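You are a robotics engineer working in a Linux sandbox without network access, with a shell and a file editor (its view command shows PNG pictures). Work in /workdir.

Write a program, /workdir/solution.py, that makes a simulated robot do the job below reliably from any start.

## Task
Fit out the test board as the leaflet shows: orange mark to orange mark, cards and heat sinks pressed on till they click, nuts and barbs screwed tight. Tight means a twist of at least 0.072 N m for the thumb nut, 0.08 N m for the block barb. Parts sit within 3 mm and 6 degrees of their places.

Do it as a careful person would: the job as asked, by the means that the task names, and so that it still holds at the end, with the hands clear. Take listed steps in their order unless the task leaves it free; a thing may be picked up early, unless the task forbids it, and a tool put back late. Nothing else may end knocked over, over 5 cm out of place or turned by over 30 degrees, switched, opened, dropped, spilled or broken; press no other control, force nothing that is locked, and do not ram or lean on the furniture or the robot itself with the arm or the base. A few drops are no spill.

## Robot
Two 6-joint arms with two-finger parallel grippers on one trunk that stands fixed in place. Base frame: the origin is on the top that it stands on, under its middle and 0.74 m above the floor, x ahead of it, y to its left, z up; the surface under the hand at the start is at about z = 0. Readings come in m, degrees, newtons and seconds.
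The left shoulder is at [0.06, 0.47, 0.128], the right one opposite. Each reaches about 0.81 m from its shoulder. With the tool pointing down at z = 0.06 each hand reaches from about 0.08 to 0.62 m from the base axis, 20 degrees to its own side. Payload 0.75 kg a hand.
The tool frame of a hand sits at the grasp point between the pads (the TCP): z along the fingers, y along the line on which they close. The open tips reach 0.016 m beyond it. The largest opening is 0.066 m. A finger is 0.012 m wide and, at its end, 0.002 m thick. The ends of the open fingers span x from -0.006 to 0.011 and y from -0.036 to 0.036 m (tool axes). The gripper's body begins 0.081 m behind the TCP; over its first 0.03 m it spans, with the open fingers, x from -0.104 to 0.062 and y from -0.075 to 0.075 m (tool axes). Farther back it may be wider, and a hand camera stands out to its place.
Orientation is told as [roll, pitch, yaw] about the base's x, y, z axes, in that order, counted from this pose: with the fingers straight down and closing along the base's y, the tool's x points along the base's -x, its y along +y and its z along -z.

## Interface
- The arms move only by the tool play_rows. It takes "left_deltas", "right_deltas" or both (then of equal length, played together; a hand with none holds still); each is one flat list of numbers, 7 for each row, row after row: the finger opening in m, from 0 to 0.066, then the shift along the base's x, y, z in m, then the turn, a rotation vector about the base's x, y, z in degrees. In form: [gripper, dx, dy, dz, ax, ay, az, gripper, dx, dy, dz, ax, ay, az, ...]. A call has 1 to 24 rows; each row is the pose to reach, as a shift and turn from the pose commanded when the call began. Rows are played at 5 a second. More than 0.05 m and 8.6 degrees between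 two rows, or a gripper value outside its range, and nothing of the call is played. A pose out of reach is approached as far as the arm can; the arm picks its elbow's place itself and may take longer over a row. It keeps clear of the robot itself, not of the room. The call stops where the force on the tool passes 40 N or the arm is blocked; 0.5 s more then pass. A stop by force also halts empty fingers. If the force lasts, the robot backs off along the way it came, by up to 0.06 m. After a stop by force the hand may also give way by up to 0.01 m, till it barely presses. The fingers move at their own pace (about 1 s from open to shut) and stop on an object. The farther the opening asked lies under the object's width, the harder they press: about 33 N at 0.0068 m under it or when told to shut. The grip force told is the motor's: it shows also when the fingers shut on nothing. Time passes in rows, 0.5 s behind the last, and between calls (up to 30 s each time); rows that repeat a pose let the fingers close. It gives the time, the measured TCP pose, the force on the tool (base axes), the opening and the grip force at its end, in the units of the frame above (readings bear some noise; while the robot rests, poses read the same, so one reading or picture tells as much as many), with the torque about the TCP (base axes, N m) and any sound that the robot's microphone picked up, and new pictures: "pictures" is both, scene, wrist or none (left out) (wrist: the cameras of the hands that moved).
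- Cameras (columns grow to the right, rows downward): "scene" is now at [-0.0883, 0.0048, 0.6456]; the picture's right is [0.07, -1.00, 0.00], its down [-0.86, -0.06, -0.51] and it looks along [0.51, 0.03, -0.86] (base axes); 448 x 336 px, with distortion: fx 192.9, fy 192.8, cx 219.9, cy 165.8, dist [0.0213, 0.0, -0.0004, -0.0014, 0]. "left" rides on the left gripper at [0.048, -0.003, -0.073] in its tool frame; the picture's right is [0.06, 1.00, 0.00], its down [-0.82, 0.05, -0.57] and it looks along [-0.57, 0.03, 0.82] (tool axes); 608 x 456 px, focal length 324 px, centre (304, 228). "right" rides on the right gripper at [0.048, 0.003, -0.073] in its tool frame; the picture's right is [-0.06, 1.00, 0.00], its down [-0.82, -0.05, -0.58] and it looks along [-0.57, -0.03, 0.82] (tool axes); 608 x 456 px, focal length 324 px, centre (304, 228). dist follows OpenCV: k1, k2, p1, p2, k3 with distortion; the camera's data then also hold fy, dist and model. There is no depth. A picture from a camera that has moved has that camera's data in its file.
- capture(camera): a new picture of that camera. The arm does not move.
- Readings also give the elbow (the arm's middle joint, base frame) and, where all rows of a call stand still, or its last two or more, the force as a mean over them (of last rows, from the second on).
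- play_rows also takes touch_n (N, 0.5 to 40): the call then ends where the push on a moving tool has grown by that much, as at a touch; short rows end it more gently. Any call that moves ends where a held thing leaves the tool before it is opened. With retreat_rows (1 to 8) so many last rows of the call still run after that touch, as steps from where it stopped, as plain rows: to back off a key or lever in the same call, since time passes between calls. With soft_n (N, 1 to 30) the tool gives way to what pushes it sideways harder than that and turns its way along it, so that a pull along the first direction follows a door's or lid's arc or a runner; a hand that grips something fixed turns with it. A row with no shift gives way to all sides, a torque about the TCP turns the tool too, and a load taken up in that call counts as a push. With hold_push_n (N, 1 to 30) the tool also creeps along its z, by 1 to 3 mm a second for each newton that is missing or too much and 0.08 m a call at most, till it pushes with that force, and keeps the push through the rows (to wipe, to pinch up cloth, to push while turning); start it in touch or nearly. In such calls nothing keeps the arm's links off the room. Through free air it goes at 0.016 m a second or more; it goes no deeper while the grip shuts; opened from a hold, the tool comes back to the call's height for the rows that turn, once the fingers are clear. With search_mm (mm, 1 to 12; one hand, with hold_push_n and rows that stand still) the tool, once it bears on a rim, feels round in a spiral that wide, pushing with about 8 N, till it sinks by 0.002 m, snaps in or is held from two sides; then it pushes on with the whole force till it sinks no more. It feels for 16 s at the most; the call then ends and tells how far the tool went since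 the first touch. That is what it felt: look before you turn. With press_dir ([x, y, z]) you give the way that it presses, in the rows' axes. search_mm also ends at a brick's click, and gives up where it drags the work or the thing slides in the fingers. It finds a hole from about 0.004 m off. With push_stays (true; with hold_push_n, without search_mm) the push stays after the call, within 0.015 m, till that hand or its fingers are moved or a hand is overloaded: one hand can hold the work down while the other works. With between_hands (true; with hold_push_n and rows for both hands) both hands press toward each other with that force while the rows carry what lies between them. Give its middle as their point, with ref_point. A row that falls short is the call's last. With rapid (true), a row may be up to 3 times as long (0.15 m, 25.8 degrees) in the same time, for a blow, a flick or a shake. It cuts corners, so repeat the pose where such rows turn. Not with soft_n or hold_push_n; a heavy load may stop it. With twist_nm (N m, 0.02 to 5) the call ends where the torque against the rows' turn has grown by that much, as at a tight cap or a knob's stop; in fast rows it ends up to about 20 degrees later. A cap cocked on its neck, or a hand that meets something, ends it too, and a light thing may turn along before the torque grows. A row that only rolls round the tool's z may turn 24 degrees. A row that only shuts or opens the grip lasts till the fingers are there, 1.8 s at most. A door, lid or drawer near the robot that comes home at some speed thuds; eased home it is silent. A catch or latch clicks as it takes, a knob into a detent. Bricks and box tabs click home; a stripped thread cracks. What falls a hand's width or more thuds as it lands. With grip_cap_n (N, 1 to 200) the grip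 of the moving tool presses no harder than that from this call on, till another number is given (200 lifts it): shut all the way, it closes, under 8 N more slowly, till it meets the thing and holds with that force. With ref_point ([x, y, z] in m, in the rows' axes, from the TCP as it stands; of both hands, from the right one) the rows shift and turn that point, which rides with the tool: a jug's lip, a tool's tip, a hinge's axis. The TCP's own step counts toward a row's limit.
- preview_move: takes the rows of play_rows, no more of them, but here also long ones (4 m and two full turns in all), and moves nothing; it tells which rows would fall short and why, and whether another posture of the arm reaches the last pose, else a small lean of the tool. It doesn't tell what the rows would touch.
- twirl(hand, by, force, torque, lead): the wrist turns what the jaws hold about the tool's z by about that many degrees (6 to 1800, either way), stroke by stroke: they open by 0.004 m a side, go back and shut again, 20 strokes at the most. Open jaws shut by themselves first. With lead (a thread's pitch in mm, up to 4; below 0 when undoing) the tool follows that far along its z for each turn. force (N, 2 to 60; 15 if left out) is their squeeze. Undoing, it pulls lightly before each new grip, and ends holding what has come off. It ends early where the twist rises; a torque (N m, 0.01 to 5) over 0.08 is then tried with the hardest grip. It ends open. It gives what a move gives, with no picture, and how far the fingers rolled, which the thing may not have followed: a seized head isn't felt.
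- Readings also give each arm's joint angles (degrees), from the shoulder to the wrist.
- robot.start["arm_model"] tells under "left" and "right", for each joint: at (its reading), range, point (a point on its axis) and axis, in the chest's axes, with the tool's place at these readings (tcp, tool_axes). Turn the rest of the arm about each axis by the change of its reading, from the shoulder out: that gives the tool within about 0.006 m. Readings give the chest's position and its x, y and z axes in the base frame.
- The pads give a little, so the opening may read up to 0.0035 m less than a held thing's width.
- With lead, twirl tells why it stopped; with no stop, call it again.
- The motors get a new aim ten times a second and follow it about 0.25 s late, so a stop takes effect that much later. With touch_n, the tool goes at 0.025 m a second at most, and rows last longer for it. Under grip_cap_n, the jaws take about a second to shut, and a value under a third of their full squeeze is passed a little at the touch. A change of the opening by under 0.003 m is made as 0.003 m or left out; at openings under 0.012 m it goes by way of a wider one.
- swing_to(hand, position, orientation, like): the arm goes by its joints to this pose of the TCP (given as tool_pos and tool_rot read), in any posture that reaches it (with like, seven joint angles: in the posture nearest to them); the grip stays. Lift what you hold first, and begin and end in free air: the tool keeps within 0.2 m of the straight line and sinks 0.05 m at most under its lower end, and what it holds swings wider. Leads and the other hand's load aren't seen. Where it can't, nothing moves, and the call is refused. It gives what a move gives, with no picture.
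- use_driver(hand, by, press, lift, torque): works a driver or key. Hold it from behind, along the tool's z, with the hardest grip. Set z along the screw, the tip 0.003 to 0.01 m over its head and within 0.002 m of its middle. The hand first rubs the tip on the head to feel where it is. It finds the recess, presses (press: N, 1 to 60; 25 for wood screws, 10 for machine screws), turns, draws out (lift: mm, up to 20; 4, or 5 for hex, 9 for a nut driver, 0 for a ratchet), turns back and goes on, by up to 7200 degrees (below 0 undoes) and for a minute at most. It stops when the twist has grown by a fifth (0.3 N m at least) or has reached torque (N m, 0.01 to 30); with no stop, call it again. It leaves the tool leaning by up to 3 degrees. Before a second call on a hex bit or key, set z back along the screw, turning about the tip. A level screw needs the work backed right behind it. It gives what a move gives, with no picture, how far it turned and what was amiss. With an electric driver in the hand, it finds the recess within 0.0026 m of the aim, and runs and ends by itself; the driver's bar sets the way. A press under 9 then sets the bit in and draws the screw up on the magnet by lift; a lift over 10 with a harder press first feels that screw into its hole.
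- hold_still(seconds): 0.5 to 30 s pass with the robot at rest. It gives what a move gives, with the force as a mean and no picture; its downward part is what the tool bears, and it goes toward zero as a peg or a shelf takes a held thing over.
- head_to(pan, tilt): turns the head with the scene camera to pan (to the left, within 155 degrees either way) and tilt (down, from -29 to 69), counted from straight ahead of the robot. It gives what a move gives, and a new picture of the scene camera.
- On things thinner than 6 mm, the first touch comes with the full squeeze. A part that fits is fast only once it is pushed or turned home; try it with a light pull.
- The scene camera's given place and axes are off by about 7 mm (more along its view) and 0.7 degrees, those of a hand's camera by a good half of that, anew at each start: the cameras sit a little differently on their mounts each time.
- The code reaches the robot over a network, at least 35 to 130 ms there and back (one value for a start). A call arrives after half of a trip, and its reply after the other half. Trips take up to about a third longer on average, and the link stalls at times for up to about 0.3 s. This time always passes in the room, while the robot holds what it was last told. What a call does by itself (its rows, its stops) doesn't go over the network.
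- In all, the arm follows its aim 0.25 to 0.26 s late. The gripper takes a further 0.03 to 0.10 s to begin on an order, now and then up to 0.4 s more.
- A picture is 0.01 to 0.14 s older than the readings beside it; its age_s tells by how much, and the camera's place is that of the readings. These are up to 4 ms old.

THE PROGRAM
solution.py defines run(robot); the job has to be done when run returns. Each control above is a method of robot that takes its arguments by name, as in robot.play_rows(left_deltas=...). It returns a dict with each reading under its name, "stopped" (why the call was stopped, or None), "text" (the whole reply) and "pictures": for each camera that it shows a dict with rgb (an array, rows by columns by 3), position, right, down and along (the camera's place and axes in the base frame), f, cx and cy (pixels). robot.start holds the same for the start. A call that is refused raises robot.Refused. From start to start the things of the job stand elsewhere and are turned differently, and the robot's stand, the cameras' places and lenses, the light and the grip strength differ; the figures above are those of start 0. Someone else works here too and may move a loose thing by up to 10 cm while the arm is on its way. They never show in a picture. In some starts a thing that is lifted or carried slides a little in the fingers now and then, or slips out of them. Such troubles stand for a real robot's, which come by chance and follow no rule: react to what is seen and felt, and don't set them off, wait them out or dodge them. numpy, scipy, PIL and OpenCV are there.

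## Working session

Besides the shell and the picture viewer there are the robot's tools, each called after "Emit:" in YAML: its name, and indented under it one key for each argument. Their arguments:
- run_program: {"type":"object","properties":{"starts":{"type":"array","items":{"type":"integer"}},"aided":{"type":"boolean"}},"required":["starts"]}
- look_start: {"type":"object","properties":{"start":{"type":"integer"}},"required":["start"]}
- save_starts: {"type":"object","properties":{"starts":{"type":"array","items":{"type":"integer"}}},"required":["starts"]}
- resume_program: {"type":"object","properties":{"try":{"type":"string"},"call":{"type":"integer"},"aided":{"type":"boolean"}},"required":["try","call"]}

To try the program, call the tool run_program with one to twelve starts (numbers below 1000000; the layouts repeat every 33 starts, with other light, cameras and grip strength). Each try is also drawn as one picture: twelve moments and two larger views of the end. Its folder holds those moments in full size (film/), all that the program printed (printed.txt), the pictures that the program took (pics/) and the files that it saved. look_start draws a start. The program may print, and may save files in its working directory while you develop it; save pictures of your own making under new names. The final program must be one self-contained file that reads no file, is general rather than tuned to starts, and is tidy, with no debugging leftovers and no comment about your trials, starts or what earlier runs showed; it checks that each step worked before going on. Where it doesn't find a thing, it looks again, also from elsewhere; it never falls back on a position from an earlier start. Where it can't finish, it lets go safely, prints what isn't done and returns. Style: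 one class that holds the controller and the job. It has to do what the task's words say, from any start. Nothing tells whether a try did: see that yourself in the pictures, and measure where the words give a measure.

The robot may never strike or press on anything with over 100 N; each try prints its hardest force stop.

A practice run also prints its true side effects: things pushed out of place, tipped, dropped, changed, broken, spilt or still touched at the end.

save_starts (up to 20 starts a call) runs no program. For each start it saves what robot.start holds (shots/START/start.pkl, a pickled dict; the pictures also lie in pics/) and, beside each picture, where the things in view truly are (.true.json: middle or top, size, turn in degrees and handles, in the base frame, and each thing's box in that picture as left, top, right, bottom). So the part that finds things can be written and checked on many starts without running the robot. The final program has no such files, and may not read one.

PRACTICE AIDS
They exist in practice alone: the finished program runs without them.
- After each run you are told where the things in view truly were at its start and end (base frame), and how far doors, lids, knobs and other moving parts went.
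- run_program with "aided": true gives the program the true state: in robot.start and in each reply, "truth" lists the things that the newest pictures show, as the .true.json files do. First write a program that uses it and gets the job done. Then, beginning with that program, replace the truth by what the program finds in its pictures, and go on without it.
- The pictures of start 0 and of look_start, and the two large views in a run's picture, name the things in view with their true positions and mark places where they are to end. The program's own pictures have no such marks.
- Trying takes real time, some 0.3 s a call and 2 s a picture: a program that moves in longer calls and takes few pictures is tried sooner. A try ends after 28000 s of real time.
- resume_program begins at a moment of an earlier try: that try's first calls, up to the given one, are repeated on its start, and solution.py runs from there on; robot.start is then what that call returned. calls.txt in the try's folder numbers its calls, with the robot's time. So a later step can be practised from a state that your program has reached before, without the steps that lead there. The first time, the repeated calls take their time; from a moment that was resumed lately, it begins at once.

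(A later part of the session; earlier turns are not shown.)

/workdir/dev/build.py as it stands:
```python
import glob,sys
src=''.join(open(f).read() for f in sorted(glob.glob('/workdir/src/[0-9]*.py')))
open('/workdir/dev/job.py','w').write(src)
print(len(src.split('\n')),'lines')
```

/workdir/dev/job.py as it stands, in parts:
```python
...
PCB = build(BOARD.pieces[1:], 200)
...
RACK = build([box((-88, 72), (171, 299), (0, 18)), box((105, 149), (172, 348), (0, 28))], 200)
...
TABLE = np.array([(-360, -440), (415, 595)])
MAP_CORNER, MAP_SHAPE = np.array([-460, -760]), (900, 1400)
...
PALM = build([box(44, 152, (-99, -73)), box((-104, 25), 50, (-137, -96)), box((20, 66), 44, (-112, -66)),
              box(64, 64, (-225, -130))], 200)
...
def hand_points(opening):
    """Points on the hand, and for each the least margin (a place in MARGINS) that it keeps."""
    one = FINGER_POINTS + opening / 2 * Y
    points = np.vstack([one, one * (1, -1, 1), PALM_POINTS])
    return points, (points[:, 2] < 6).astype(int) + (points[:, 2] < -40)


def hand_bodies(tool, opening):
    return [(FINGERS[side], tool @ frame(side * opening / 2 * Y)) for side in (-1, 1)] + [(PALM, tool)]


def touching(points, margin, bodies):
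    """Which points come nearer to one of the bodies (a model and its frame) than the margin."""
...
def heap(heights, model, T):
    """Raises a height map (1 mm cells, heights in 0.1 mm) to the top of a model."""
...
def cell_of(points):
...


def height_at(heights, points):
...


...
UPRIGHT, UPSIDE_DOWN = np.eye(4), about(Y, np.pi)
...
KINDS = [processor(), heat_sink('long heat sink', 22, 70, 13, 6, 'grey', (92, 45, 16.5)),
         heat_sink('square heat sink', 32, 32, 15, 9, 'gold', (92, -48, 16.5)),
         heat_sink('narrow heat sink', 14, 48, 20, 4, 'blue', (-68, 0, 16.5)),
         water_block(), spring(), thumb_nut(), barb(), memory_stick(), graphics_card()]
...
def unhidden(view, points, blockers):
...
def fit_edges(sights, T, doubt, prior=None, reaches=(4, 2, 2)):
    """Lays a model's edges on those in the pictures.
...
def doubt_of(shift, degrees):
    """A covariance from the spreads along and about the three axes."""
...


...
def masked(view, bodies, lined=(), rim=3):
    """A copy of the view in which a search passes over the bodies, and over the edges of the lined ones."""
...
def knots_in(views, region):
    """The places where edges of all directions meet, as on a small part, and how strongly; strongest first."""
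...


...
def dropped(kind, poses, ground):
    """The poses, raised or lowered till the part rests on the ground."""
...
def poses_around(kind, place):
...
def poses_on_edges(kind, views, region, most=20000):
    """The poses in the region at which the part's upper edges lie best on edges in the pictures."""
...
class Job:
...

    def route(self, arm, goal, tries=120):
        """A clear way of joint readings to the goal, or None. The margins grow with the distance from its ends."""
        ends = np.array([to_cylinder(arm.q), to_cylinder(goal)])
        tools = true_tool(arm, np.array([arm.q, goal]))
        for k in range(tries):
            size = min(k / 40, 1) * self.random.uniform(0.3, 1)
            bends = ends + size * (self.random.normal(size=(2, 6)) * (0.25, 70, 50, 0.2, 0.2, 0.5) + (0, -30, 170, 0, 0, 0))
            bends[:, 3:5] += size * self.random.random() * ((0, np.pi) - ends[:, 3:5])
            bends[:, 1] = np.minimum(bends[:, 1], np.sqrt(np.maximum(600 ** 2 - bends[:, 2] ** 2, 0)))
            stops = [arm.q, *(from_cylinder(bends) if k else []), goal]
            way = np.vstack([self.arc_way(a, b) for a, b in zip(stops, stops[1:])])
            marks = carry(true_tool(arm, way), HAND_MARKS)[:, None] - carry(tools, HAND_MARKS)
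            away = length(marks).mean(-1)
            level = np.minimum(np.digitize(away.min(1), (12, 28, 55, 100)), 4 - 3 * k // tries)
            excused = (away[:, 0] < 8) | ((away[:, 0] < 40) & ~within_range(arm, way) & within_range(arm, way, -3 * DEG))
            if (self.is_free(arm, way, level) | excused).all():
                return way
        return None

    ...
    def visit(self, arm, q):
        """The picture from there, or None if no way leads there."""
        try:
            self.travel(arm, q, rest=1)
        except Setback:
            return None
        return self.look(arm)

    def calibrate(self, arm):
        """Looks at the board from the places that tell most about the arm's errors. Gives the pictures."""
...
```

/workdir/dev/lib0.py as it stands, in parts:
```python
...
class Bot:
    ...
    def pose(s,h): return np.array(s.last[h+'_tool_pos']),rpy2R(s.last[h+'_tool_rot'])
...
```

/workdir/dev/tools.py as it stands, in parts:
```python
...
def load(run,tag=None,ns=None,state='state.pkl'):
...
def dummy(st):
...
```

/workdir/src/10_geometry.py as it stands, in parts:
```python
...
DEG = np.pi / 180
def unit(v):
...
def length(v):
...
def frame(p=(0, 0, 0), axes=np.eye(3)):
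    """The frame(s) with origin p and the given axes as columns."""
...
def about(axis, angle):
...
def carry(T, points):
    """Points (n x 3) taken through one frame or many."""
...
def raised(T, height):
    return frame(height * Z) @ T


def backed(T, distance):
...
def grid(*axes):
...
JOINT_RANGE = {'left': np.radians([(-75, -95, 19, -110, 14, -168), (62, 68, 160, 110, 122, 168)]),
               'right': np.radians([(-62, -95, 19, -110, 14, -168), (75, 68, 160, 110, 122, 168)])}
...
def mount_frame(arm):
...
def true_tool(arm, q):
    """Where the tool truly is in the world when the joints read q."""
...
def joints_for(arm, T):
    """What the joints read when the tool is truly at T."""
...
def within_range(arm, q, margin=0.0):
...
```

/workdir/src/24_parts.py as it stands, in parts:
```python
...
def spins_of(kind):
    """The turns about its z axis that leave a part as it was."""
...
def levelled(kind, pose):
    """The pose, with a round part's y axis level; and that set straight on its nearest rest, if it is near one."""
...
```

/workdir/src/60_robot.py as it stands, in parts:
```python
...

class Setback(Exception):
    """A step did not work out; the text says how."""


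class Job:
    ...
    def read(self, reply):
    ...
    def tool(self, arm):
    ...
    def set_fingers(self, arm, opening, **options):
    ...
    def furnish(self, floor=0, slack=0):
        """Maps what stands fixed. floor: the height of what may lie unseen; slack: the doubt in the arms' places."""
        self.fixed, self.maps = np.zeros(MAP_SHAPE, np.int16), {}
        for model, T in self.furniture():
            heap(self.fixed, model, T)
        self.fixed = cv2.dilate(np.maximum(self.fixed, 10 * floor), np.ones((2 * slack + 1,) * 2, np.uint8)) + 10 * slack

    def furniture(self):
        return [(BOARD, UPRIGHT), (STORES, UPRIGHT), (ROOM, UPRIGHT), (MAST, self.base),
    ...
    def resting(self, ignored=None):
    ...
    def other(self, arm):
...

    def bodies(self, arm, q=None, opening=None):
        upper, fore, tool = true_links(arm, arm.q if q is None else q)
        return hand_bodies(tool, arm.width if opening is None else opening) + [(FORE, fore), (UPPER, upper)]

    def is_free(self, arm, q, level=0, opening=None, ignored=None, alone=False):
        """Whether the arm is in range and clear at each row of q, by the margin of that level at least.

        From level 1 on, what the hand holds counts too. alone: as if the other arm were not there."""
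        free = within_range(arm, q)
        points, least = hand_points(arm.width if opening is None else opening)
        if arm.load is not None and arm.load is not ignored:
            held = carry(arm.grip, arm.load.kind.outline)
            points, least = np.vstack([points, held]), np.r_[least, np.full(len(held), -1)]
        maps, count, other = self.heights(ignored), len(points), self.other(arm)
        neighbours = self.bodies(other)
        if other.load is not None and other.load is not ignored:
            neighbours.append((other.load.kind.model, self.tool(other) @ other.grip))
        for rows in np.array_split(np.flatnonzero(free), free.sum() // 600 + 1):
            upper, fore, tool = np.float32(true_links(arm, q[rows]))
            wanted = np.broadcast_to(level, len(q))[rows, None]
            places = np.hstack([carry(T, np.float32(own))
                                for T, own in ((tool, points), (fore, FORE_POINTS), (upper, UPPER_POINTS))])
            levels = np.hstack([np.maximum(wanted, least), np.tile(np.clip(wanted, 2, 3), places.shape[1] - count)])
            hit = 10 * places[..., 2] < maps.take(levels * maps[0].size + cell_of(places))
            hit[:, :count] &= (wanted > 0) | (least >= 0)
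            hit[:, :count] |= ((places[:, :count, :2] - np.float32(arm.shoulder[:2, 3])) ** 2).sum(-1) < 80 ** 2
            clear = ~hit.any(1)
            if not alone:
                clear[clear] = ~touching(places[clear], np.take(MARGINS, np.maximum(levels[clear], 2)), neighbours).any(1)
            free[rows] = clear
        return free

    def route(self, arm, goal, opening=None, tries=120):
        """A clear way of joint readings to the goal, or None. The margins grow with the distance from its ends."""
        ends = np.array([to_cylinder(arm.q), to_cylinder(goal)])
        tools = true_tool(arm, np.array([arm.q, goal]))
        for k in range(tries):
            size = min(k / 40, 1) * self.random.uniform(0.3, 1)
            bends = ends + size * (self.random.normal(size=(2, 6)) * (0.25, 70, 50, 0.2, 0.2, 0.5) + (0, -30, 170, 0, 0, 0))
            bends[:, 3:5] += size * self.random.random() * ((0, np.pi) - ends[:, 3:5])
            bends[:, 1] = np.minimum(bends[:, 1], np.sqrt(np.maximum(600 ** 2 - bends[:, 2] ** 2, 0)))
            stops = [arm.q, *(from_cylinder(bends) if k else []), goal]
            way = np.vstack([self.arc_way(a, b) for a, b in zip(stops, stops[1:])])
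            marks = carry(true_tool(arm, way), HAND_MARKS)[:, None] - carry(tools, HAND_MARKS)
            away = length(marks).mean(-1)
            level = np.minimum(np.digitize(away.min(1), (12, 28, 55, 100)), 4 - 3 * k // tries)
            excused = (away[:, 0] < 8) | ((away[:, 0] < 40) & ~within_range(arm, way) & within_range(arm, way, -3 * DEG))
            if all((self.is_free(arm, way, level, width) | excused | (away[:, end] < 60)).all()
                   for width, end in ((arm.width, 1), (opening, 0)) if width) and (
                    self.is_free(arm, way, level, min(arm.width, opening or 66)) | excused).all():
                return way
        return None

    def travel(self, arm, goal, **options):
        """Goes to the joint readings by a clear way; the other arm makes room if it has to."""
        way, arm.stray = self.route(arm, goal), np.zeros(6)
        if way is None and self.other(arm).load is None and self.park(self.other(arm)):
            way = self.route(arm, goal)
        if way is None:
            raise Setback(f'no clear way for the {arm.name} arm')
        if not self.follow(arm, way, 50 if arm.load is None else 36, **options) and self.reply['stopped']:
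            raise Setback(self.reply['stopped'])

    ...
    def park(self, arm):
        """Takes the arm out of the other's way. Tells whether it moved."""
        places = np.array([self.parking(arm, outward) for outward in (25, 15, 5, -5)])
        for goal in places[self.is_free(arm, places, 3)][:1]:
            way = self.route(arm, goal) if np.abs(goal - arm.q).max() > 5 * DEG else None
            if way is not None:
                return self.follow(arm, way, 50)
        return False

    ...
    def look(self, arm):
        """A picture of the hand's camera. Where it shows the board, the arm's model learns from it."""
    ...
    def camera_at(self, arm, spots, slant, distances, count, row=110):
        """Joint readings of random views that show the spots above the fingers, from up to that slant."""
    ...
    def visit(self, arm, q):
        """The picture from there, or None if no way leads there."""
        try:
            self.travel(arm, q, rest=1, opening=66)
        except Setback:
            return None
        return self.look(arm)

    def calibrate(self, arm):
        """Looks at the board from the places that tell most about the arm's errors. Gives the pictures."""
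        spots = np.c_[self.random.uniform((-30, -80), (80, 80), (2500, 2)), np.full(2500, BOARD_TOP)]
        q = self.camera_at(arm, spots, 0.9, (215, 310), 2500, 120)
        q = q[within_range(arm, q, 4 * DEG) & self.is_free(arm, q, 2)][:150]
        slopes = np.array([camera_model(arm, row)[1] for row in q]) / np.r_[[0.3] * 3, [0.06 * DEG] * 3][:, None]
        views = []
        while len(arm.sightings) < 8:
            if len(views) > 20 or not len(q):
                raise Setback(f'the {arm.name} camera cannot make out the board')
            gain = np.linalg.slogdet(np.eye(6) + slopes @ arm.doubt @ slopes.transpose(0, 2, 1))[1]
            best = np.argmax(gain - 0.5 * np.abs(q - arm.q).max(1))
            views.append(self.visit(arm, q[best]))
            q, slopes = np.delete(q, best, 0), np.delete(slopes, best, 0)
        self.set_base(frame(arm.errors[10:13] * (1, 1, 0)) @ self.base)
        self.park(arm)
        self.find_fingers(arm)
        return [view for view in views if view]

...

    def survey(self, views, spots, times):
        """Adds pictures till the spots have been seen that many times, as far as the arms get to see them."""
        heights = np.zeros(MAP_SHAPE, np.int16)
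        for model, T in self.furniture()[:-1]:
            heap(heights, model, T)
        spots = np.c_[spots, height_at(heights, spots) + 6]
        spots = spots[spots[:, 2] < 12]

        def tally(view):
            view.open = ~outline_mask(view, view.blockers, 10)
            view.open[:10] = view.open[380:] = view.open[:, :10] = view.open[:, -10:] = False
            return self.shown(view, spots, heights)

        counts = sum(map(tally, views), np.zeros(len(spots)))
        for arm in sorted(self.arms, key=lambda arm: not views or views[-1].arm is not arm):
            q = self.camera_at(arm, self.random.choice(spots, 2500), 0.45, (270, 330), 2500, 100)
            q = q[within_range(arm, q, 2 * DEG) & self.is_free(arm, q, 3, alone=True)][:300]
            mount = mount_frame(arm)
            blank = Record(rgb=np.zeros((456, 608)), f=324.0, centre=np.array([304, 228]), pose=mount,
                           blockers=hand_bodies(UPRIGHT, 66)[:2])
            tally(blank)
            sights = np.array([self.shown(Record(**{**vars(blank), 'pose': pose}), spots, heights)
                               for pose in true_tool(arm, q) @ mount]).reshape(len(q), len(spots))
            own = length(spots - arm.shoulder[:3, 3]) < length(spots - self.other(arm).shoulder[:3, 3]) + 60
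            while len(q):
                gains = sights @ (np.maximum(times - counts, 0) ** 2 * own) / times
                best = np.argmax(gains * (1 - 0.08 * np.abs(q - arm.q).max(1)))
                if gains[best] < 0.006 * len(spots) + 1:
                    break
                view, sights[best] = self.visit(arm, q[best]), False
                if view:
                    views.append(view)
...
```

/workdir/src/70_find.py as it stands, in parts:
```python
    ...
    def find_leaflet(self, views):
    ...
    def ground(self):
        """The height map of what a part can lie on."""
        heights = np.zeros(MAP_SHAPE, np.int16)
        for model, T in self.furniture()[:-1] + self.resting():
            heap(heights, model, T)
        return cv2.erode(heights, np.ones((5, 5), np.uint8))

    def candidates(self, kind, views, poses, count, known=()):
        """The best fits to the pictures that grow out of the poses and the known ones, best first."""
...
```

```bash
cd /workdir && python3 - <<'E'
s=open('src/60_robot.py').read()
a=s.index("            if all((self.is_free(arm, way, level, width)"); b=s.index("                return way\n        return None")
s=s[:a]+"            if (self.is_free(arm, way, level) | excused).all():\n"+s[b:]
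s=s.replace("def route(self, arm, goal, opening=None, tries=120):","def route(self, arm, goal, tries=120):")
s=s.replace('''            self.travel(arm, q, rest=1, opening=66)
        except Setback:
            return None
''','''            self.travel(arm, q, rest=1)
        except Setback:
            return None
        if arm.width < 64:
            self.set_fingers(arm, 66)
''')
s=s.replace("q = q[within_range(arm, q, 2 * DEG) & self.is_free(arm, q, 3, alone=True)][:300]","q = q[within_range(arm, q, 2 * DEG) & self.is_free(arm, q, 3, 66, alone=True)][:300]")
s=s.replace('''        for model, T in self.furniture()[:-1]:
            heap(heights, model, T)
        spots = np.c_[spots, height_at(heights, spots) + 6]
        spots = spots[spots[:, 2] < 12]
''','''        for model, T in self.furniture():
            heap(heights, model, T)
        spots = np.c_[spots, height_at(heights, spots) + 6]
        spots = spots[spots[:, 2] < 36]
''')
s=s.replace('''        heights = np.zeros(MAP_SHAPE, np.int16)
        for model, T in self.furniture():
            heap(heights, model, T)
        spots = np.c_''','''        heights = self.ground()
        spots = np.c_''')
s=s.replace('''    def survey(self, views, spots, times):
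        """Adds pictures till the spots have been seen that many times, as far as the arms get to see them."""
        heights = self.ground()
''','''    def survey(self, views, region, times):
        """Adds pictures till all of the region has been seen that many times, as far as the arms get to see it."""
        heights, spots = self.ground(), grid(*[np.arange(low, high, 22) for low, high in region.T])
''')
s=s.replace('''            self.park(arm)
        return spots, counts
''','')
s=s.replace('''            own = length(spots''','''            own = length(spots''')
s=s.replace('''        for arm in sorted(self.arms, key=lambda arm: not views or views[-1].arm is not arm):
''','''        for arm in sorted(self.free_arms(), key=lambda arm: not views or views[-1].arm is not arm):
''')
s=s.replace('''    def bodies(self, arm''','''    def free_arms(self):
        return [arm for arm in self.arms if arm.load is None]

    def bodies(self, arm''')
s=s.replace('''        way, arm.stray = self.route(arm, goal), np.zeros(6)
        if way is None and self.other(arm).load is None and self.park(self.other(arm)):
            way = self.route(arm, goal)
        if way is None:
''','''        other = self.other(arm)
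        if other.load is None and not meeting and length(true_tool(arm, goal)[:2, 3] - self.tool(other)[:2, 3]) < 380:
            self.park(other)
        way, arm.stray = self.route(arm, goal), np.zeros(6)
        if way is None and other.load is None and self.park(other):
            way = self.route(arm, goal)
        if way is None:
''').replace("and not meeting ","")
s=s.replace('''        for goal in places[self.is_free(arm, places, 3)][:1]:
            way = self.route(arm, goal) if np.abs(goal - arm.q).max() > 5 * DEG else None
''','''        if np.abs(places - arm.q).max(1).min() < 5 * DEG and self.is_free(arm, arm.q[None], 3)[0]:
            return False
        for goal in places[self.is_free(arm, places, 3)]:
            way = self.route(arm, goal)
''')
open('src/60_robot.py','w').write(s)
s=open('src/70_find.py').read()
s=s.replace('''        for model, T in self.furniture()[:-1] + self.resting():''','''        for model, T in self.furniture() + self.resting():''')
s+='''
    def missing(self, kind):
        return len(kind.seats) - sum(part.kind is kind for part in self.parts)

    def unexplained(self, views, bare_board=True, ignored=None):
        """Copies of the views with all that is known masked. bare_board: nothing loose is expected on the board."""
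        fixtures, others = self.furniture()[:2], self.furniture()[2:]
        bodies = self.resting(ignored) + [(PCB, UPRIGHT)] * bare_board
        return [masked(masked(view, others, rim=8), bodies, fixtures) for view in views]

    def admit(self, part, views, sure):
        """Takes a candidate into the list of parts if it is sure, or likely and seen from near by."""
        place = part.pose[:3, 3]
        if touching(carry(part.pose, part.kind.outline), -1.5, self.resting()).any() or not self.missing(part.kind) or any(
                length(place - T[:3, 3]) < 12 for _, T in self.resting()) or any(
                kind is part.kind and length(place - blank) < 10 for kind, blank in self.blanks):
            return None
        close = sum(length(view.pose[:3, 3] - place) < 180 + part.kind.radius and unhidden(view, place[None], view.blockers)[0]
                    for view in views) > 1
        if sure or close and part.score > 0.6:
            part.seat, part.failures = None, 0
            self.parts.append(part)
            return True
        return None if close else False

    def identify(self, views, region, bare_board=True):
        """Adds the missing parts that the pictures show in the region. Gives the candidates that need a closer look."""
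        ground, views, doubtful = self.ground(), self.unexplained(views, bare_board), []
        for kind in filter(self.missing, LARGE_KINDS):
            poses = dropped(kind, poses_on_edges(kind, views, region), ground)
            for part in self.candidates(kind, views, poses, 8 + len(kind.homes), kind.homes):
                verdict = part.score > 0.4 and self.admit(part, views, part.score > 0.68)
                if verdict:
                    views = [masked(view, [(kind.model, part.pose)]) for view in views]
                elif verdict is False and part.score > 0.4:
                    doubtful.append(part)
                    break
        if doubtful or not any(map(self.missing, SMALL_KINDS)):
            return doubtful
        views, found = [masked(view, [(RACK, UPRIGHT)] * bare_board) for view in views], []
        for place, strength in list(zip(*knots_in(views, region)))[:8 + 2 * sum(map(self.missing, SMALL_KINDS))]:
            near = [view for view in views if unhidden(view, np.r_[place, 10][None], ())[0]]
            rivals = sorted((part for kind in SMALL_KINDS for part in self.candidates(
                kind, near, dropped(kind, poses_around(kind, place), ground), 3)[:1]), key=lambda part: -part.score)
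            if len(rivals) > 1:
                found.append((rivals[0].score + strength, rivals[0].score - rivals[1].score, strength, rivals[0]))
        for _, lead, strength, part in sorted(found, key=lambda entry: -entry[0]):
            if self.admit(part, views, part.score > 0.68 and lead > 0.06 and strength > 0.68) is False:
                doubtful.append(part)
        return doubtful[:sum(map(self.missing, SMALL_KINDS)) + 1]

    def look_closely(self, part, arms, near=None):
        """Two pictures of a part from near by and from different sides, by the first of the arms that gets them."""
        spot, views, heights = part.pose[:3, 3], [], self.heights(part)[0]
        for arm in arms:
            q = self.camera_at(arm, spot, 0.6, np.array([125, 165]) + part.kind.radius, 900, 150)
            q = q[within_range(arm, q, 2 * DEG) & self.is_free(arm, q, 3, 66, alone=True)]
            rays = (true_tool(arm, q) @ mount_frame(arm))[:, :3, 3] - spot
            line = spot + rays * np.linspace(0.08, 0.9, 30)[:, None, None]
            costs = (np.abs(q - (arm.q if near is None else near)).max(1) + 2 * (1 - unit(rays)[:, 2])
                     + 0.5 * np.minimum((line[..., 2] < height_at(heights, line)).sum(0), 6))
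            for _ in range(min(len(q), 5)):
                best = np.argmin(costs)
                views += filter(None, [self.visit(arm, q[best])])
                if len(views) > 1:
                    return views
                costs += 8 * np.maximum(0.6 - length(unit(rays) - unit(rays[best])), 0)
        return views

    def nearest_arms(self, place):
        return sorted(self.free_arms(), key=lambda arm: length(arm.shoulder[:2, 3] - place[:2]))

    def take_stock(self, views, region, bare_board=True):
        """Looks over the region, and closer where in doubt, till no part is missing. Tells whether that came about."""
        self.survey(views, region, 2)
        for _ in range(4):
            doubtful = self.identify(views, region, bare_board)
            if not any(map(self.missing, KINDS)) or not doubtful:
                break
            for part in doubtful:
                views += self.look_closely(part, self.nearest_arms(part.pose[:3, 3]))
        return not any(map(self.missing, KINDS))

    def sights_of(self, part, views):
        """The part in each picture, with all that may hide it."""
        bodies = [(model, T) for model, T in self.resting(part)
                  if length(T[:3, 3] - part.pose[:3, 3]) < 60 + part.kind.radius + length(model.corners).max()]
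        return [(part.kind.model, view, view.blockers + bodies + self.furniture()[:2]) for view in views]

    def examine(self, part, arms, near=None):
        """Finds a part's exact pose in new pictures from near by. Tells whether it is still there."""
        kind, part.views = part.kind, self.look_closely(part, arms, near)
        views, place = self.unexplained(part.views, False, part), part.pose[:2, 3]
        self.parts.remove(part)
        ground = self.ground()
        poses = poses_on_edges(kind, views, place + [[-24], [24]], 6000) if kind.folds else poses_around(kind, place)
        found = self.candidates(kind, views, dropped(kind, poses, ground), 6, part.pose)
        fits = [(*fit_edges(self.sights_of(part, views), levelled(kind, option.pose)[0], doubt_of(2, 200 / kind.radius)),
                 option.score) for option in found if option.score > max(found[0].score - 0.08, 0.55)]
        if not fits:
            return False
        part.seen, _, part.share, part.score = max(fits, key=lambda fit: fit[2] + 0.5 * fit[3])
        part.seen, straight = levelled(kind, part.seen)
        if straight is not None:
            part.seen, _, part.share = fit_edges(self.sights_of(part, views), straight, doubt_of(2, (0.6, 0.6, 5)))
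        part.pose = dropped(kind, part.seen[None], ground)[0]
        if abs(part.pose[2, 3] - part.seen[2, 3]) > 3 or straight is None:
            part.pose = part.seen
        self.parts.append(part)
        return True
'''
s=s.replace("        self.parts.remove(part)\n","        self.forget(part)\n")
s=s.replace('''    def unexplained(''','''    def forget(self, part):
        self.parts = [other for other in self.parts if other is not part]

    def unexplained(''')
open('src/70_find.py','w').write(s)
E
cat > src/75_plan.py <<'E'

    # -------------------------------------------------------------------------- choosing grasps

    def reach_costs(self, arm, tools, widths, part, rise):
        """What it costs to have the hand at each of the tool frames around the part; infinite where it can't.

        The hand must also get to stand back from there, and to rise by that much."""
        shape, tools = tools.shape[:-2], tools.reshape(-1, 4, 4)
        widths, q = np.broadcast_to(widths, shape).ravel(), joints_for(arm, tools)
        rows = np.flatnonzero(within_range(arm, q, 2 * DEG) & (carry(tools, PALM.corners)[..., 2].min(1) > 5))
        for away in (backed(tools, STAND_OFF), raised(tools, rise)):
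            rows = rows[within_range(arm, joints_for(arm, away[rows]), 1.5 * DEG)] if len(rows) else rows
        costs = np.full(len(q), np.inf)
        for width in np.unique(widths[rows]):
            own = rows[widths[rows] == width]
            for play, cost in ((PLAY[0], 0.6), (PLAY[1], 0.0)):
                own = own[self.is_free(arm, q[own], 0, min(width + play, 66), part, alone=True)]
                costs[own] = cost
        slack = np.abs(q[:, None] - JOINT_RANGE[arm.name]).min(1) / np.radians([15, 15, 25, 20, 15, 40])
        return (costs + 0.4 * (np.maximum(1 - slack, 0) ** 2).sum(1)).reshape(shape)

    def grasp_costs(self, part, poses, rise):
        """The costs of all grasps at each of the part's poses (arms x poses x grasps)."""
        kind = part.kind
        return kind.cost + np.array([self.reach_costs(arm, poses[:, None] @ kind.grasps, kind.width, part, rise)
                                     for arm in self.arms])

    def free_seats(self, kind):
        taken = [part.seat for part in self.parts if part.kind is kind]
        return [seat for seat in range(len(kind.seats)) if seat not in taken]

    def table_places(self, part, count):
        """Poses in which the part can be put down on the bare table, half of them within reach of both arms."""
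        kind, heights = part.kind, self.heights(part)[0]
        room = cv2.distanceTransform(np.uint8(heights <= heights.min()), cv2.DIST_L2, 3)
        spots = np.c_[self.random.uniform(*TABLE, (20000, 2)), np.zeros(20000)]
        spots = spots[room.take(cell_of(spots)) > kind.radius + 12]
        shared = np.max([length(spots - arm.shoulder[:3, 3]) for arm in self.arms], 0)
        spots = np.vstack([spots[np.argsort(shared)[:6 * count:12]], spots[length(spots) < 420][:count // 2]])
        rests = kind.rests[self.random.choice(len(kind.rests), len(spots)) * (self.random.random(len(spots)) < 0.4)]
        poses = frame(spots) @ about(Z, self.random.uniform(0, 2 * np.pi, len(spots))) @ rests
        return raised(poses, -carry(poses, kind.model.corners)[..., 2:].min(1))

    def meeting_places(self, count):
        """Poses in the air between the arms at which one can hand a part to the other."""
        spots = carry(self.base, self.random.uniform((190, -70, 170), (400, 70, 330), (count, 3)))
        return frame(spots, Rotation.from_quat(self.random.normal(size=(count, 4))).as_matrix())

    def hands_agree(self, kind, first, width):
        """Which of a kind's grasps leave room for another hand that holds the part with the first."""
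        bodies = hand_bodies(first, width + PLAY[1])
        points = np.array([hand_points(width + PLAY[1])[0] for width in kind.width])
        places = points @ np.swapaxes(kind.grasps[:, :3, :3], 1, 2) + kind.grasps[:, None, :3, 3]
        return ~touching(places, 6 + 6 * (points[..., 2] < -40), bodies).any(1)

    def plan(self, part, thorough):
        """What it costs to get the part fitted from each grasp of each arm, and from each stop on the way."""
        kind = part.kind
        seats = (kind.seats[self.free_seats(kind), None] @ spins_of(kind)[:kind.folds or 1]).reshape(-1, 4, 4)
        final = np.where(kind.fits, self.grasp_costs(part, seats, kind.entry + 25).min(1), np.inf)
        plan = Record(held=final, final=final, table=np.zeros((0, 4, 4)), air=np.zeros((0, 4, 4)))
        if not thorough:
            return plan
        plan.table = self.table_places(part, 160)
        on_table = self.grasp_costs(part, plan.table, LIFT)
        if kind.radius > 50:
            plan.air = self.meeting_places(900)
            in_air = self.grasp_costs(part, plan.air, 0)
            clash = np.where([self.hands_agree(kind, *grasp) for grasp in zip(kind.grasps, kind.width)], 0, np.inf)
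        for _ in range(3):
            plan.from_table = STOP_COST + (on_table + plan.held[:, None]).min((0, 2))
            held = (on_table + plan.from_table[:, None]).min(1)
            if len(plan.air):
                plan.from_air = STOP_COST + in_air + plan.held[:, None]
                onward = np.array([(plan.from_air[::-1] + row).min(2) for row in clash]).transpose(1, 2, 0)
                held = np.minimum(held, (in_air + onward).min(1))
            plan.held = np.minimum(final, held)
        return plan

    def choose_grasp(self, part, plan):
        """The cost, the arm and the number of the best grasp of a resting part."""
        costs = self.grasp_costs(part, part.pose[None], LIFT)[:, 0] + plan.held
        costs += self.random.uniform(0, 0.02 + 0.5 * part.failures, costs.shape)
        side, grasp = np.unravel_index(np.argmin(costs), costs.shape)
        return costs[side, grasp], self.arms[side], grasp
E
python3 - <<'E'
s=open('/workdir/src/10_geometry.py').read()
s=s.replace("return frame(height * Z) @ T","return frame(height * Z) @ T")
open('/workdir/src/10_geometry.py','w').write(s)
s=open('/workdir/src/60_robot.py').read()
s=s.replace('''class Setback(Exception):''','''STAND_OFF, LIFT = 35.0, 40.0
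PLAY = (5.0, 11.0)  # By how much the fingers open beyond a part's width: where it is tight, and elsewhere.
STOP_COST = 3.0


class Setback(Exception):''')
s=s.replace("        for rows in np.array_split(np.flatnonzero(free), free.sum() // 600 + 1):","        for rows in np.array_split(np.flatnonzero(free), free.sum() // 600 + 1) if free.any() else ():")
open('/workdir/src/60_robot.py','w').write(s)
E
python3 dev/build.py
cat > dev/p1.py <<'E'
import sys; sys.path.insert(0,'/workdir/dev')
t0=__import__('time').process_time()
from tools import *
print('import',time.process_time()-t0,[(k.name[:6],len(k.grasps),k.fits.sum()) for k in KINDS]) if len(sys.argv)>2 else 0
for r in sys.argv[1:]:
    V,st=load(r); j=dummy(st); j.blanks=[]; j.find_leaflet(V); j.furnish(); D=j.identify(V,TABLE)
    for p in D:
        if p.kind.radius>50 or 1: j.admit(p,V,True)
    j.identify(V,TABLE)
    print(r,st.shift,len(j.parts),'doubtful',len(D))
    for k in KINDS:
        for p in [p for p in j.parts if p.kind is k]:
            a,b=levelled(k,p.pose); p.pose=a if b is None else dropped(k,b[None],dummy(st).ground())[0] if k.name!='memory stick' else b; p.failures=0
            t=time.process_time(); pl=j.plan(p,False); c,arm,g=j.choose_grasp(p,pl); th=c>STOP_COST
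            if th: pl=j.plan(p,True); c,arm,g=j.choose_grasp(p,pl)
            if c>1.2: print('  %-16s %s %.1f %s lean %.0f w %.0f %s %.1fs'%(k.name,p.pose[:3,3].round(),c,arm.name,np.degrees(np.arccos(-(p.pose@k.grasps[g])[2,2])),k.width[g],'thorough' if th else '',time.process_time()-t), 'final',pl.final.min(1))
            p.seat=j.free_seats(k)[0]; p.pose=k.seats[p.seat]
E
python3 dev/p1.py 013_start13 013_start5 > /tmp/o1 2>&1 & python3 dev/p1.py 012_start23 > /tmp/o2 2>&1; wait; cat /tmp/o1 /tmp/o2
```

```text
1699 lines
import 3.1725858700000003 [('proces', 16, np.int64(12)), ('long h', 34, np.int64(10)), ('square', 60, np.int64(10)), ('narrow', 60, np.int64(10)), ('water ', 14, np.int64(10)), ('mounti', 456, np.int64(72)), ('thumb ', 456, np.int64(24)), ('block ', 456, np.int64(24)), ('memory', 70, np.int64(30)), ('graphi', 72, np.int64(30))]
013_start13 [-303.  -25.    0.] 20 doubtful 5
  processor        [ -61. -257.    9.] inf left lean 12 w 38 thorough 0.1s final [2.01 2.01]
  square heat sink [-276.  208.    9.] 5.5 left lean 38 w 32 thorough 0.1s final [0.17 0.  ]
  narrow heat sink [ -0. 398.   7.] 11.4 left lean 0 w 48 thorough 0.1s final [0.16 0.17]
  mounting spring  [-195. -107.    9.] 1.7 right lean 20 w 12  0.0s final [0.04 0.05]
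  mounting spring  [-193.  -61.   10.] 4.9 right lean 31 w 12 thorough 0.5s final [0.13 0.05]
  thumb nut        [-124.   -3.    8.] 4.6 right lean 20 w 18 thorough 0.5s final [0. 0.]
  block barb       [-155.  -76.   10.] 5.0 right lean 45 w 20 thorough 0.5s final [0.   0.01]
  block barb       [ 187. -102.   10.] 5.2 right lean 38 w 20 thorough 0.5s final [0.02 0.01]
  graphics card    [-124.   94.    8.] 6.3 left lean 20 w 50 thorough 1.4s final [0.02 0.33]
013_start5 [-303.   25.    0.] 20 doubtful 5
  processor        [   2. -215.   10.] 4.0 right lean 10 w 38 thorough 0.1s final [2.08 2.  ]
  long heat sink   [-228.  150.    5.] inf left lean 6 w 22 thorough 0.1s final [0.   0.17]
  narrow heat sink [-219.  273.    7.] 5.8 left lean 45 w 48 thorough 0.1s final [0.41 0.13]
  mounting spring  [-157.  -51.    9.] 1.5 right lean 20 w 12  0.0s final [0.16 0.  ]
  thumb nut        [-227. -271.    8.] 4.6 right lean 20 w 18 thorough 0.6s final [0.16 0.  ]
  block barb       [ 148. -210.   10.] 4.9 right lean 52 w 20 thorough 0.6s final [0.06 0.  ]
  block barb       [-188. -167.   10.] 11.1 right lean 15 w 20 thorough 0.6s final [0.14 0.  ]
  memory stick     [ -8. 284.  24.] 5.5 left lean 50 w 7 thorough 1.5s final [inf  0.]
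  graphics card    [ 32. 430.   8.] 5.3 left lean 0 w 50 thorough 1.5s final [0.18 0.17]
012_start23 [-303. -225.    0.] 20 doubtful 4
  processor        [ -14. -256.    9.] 4.3 left lean 12 w 32 thorough 0.1s final [ 2. inf]
  narrow heat sink [-168.  358.    5.] inf left lean 88 w 14 thorough 0.1s final [ 0. inf]
  water block      [ 182. -300.   55.] 7.8 right lean 0 w 52 thorough 0.2s final [ 0. inf]
  mounting spring  [  -5. -128.   14.] inf left lean 0 w 12 thorough 0.6s final [ 0. inf]
  thumb nut        [-145. -132.    8.] 4.5 left lean 20 w 18 thorough 0.5s final [ 0. inf]
  thumb nut        [ 144. -209.    8.] 4.4 left lean 20 w 18 thorough 0.6s final [ 0. inf]
  block barb       [-149. -208.   10.] 5.0 left lean 45 w 20 thorough 0.6s final [ 0. inf]
  block barb       [ 101. -264.   10.] 5.0 right lean 52 w 20 thorough 0.5s final [ 0. inf]
```

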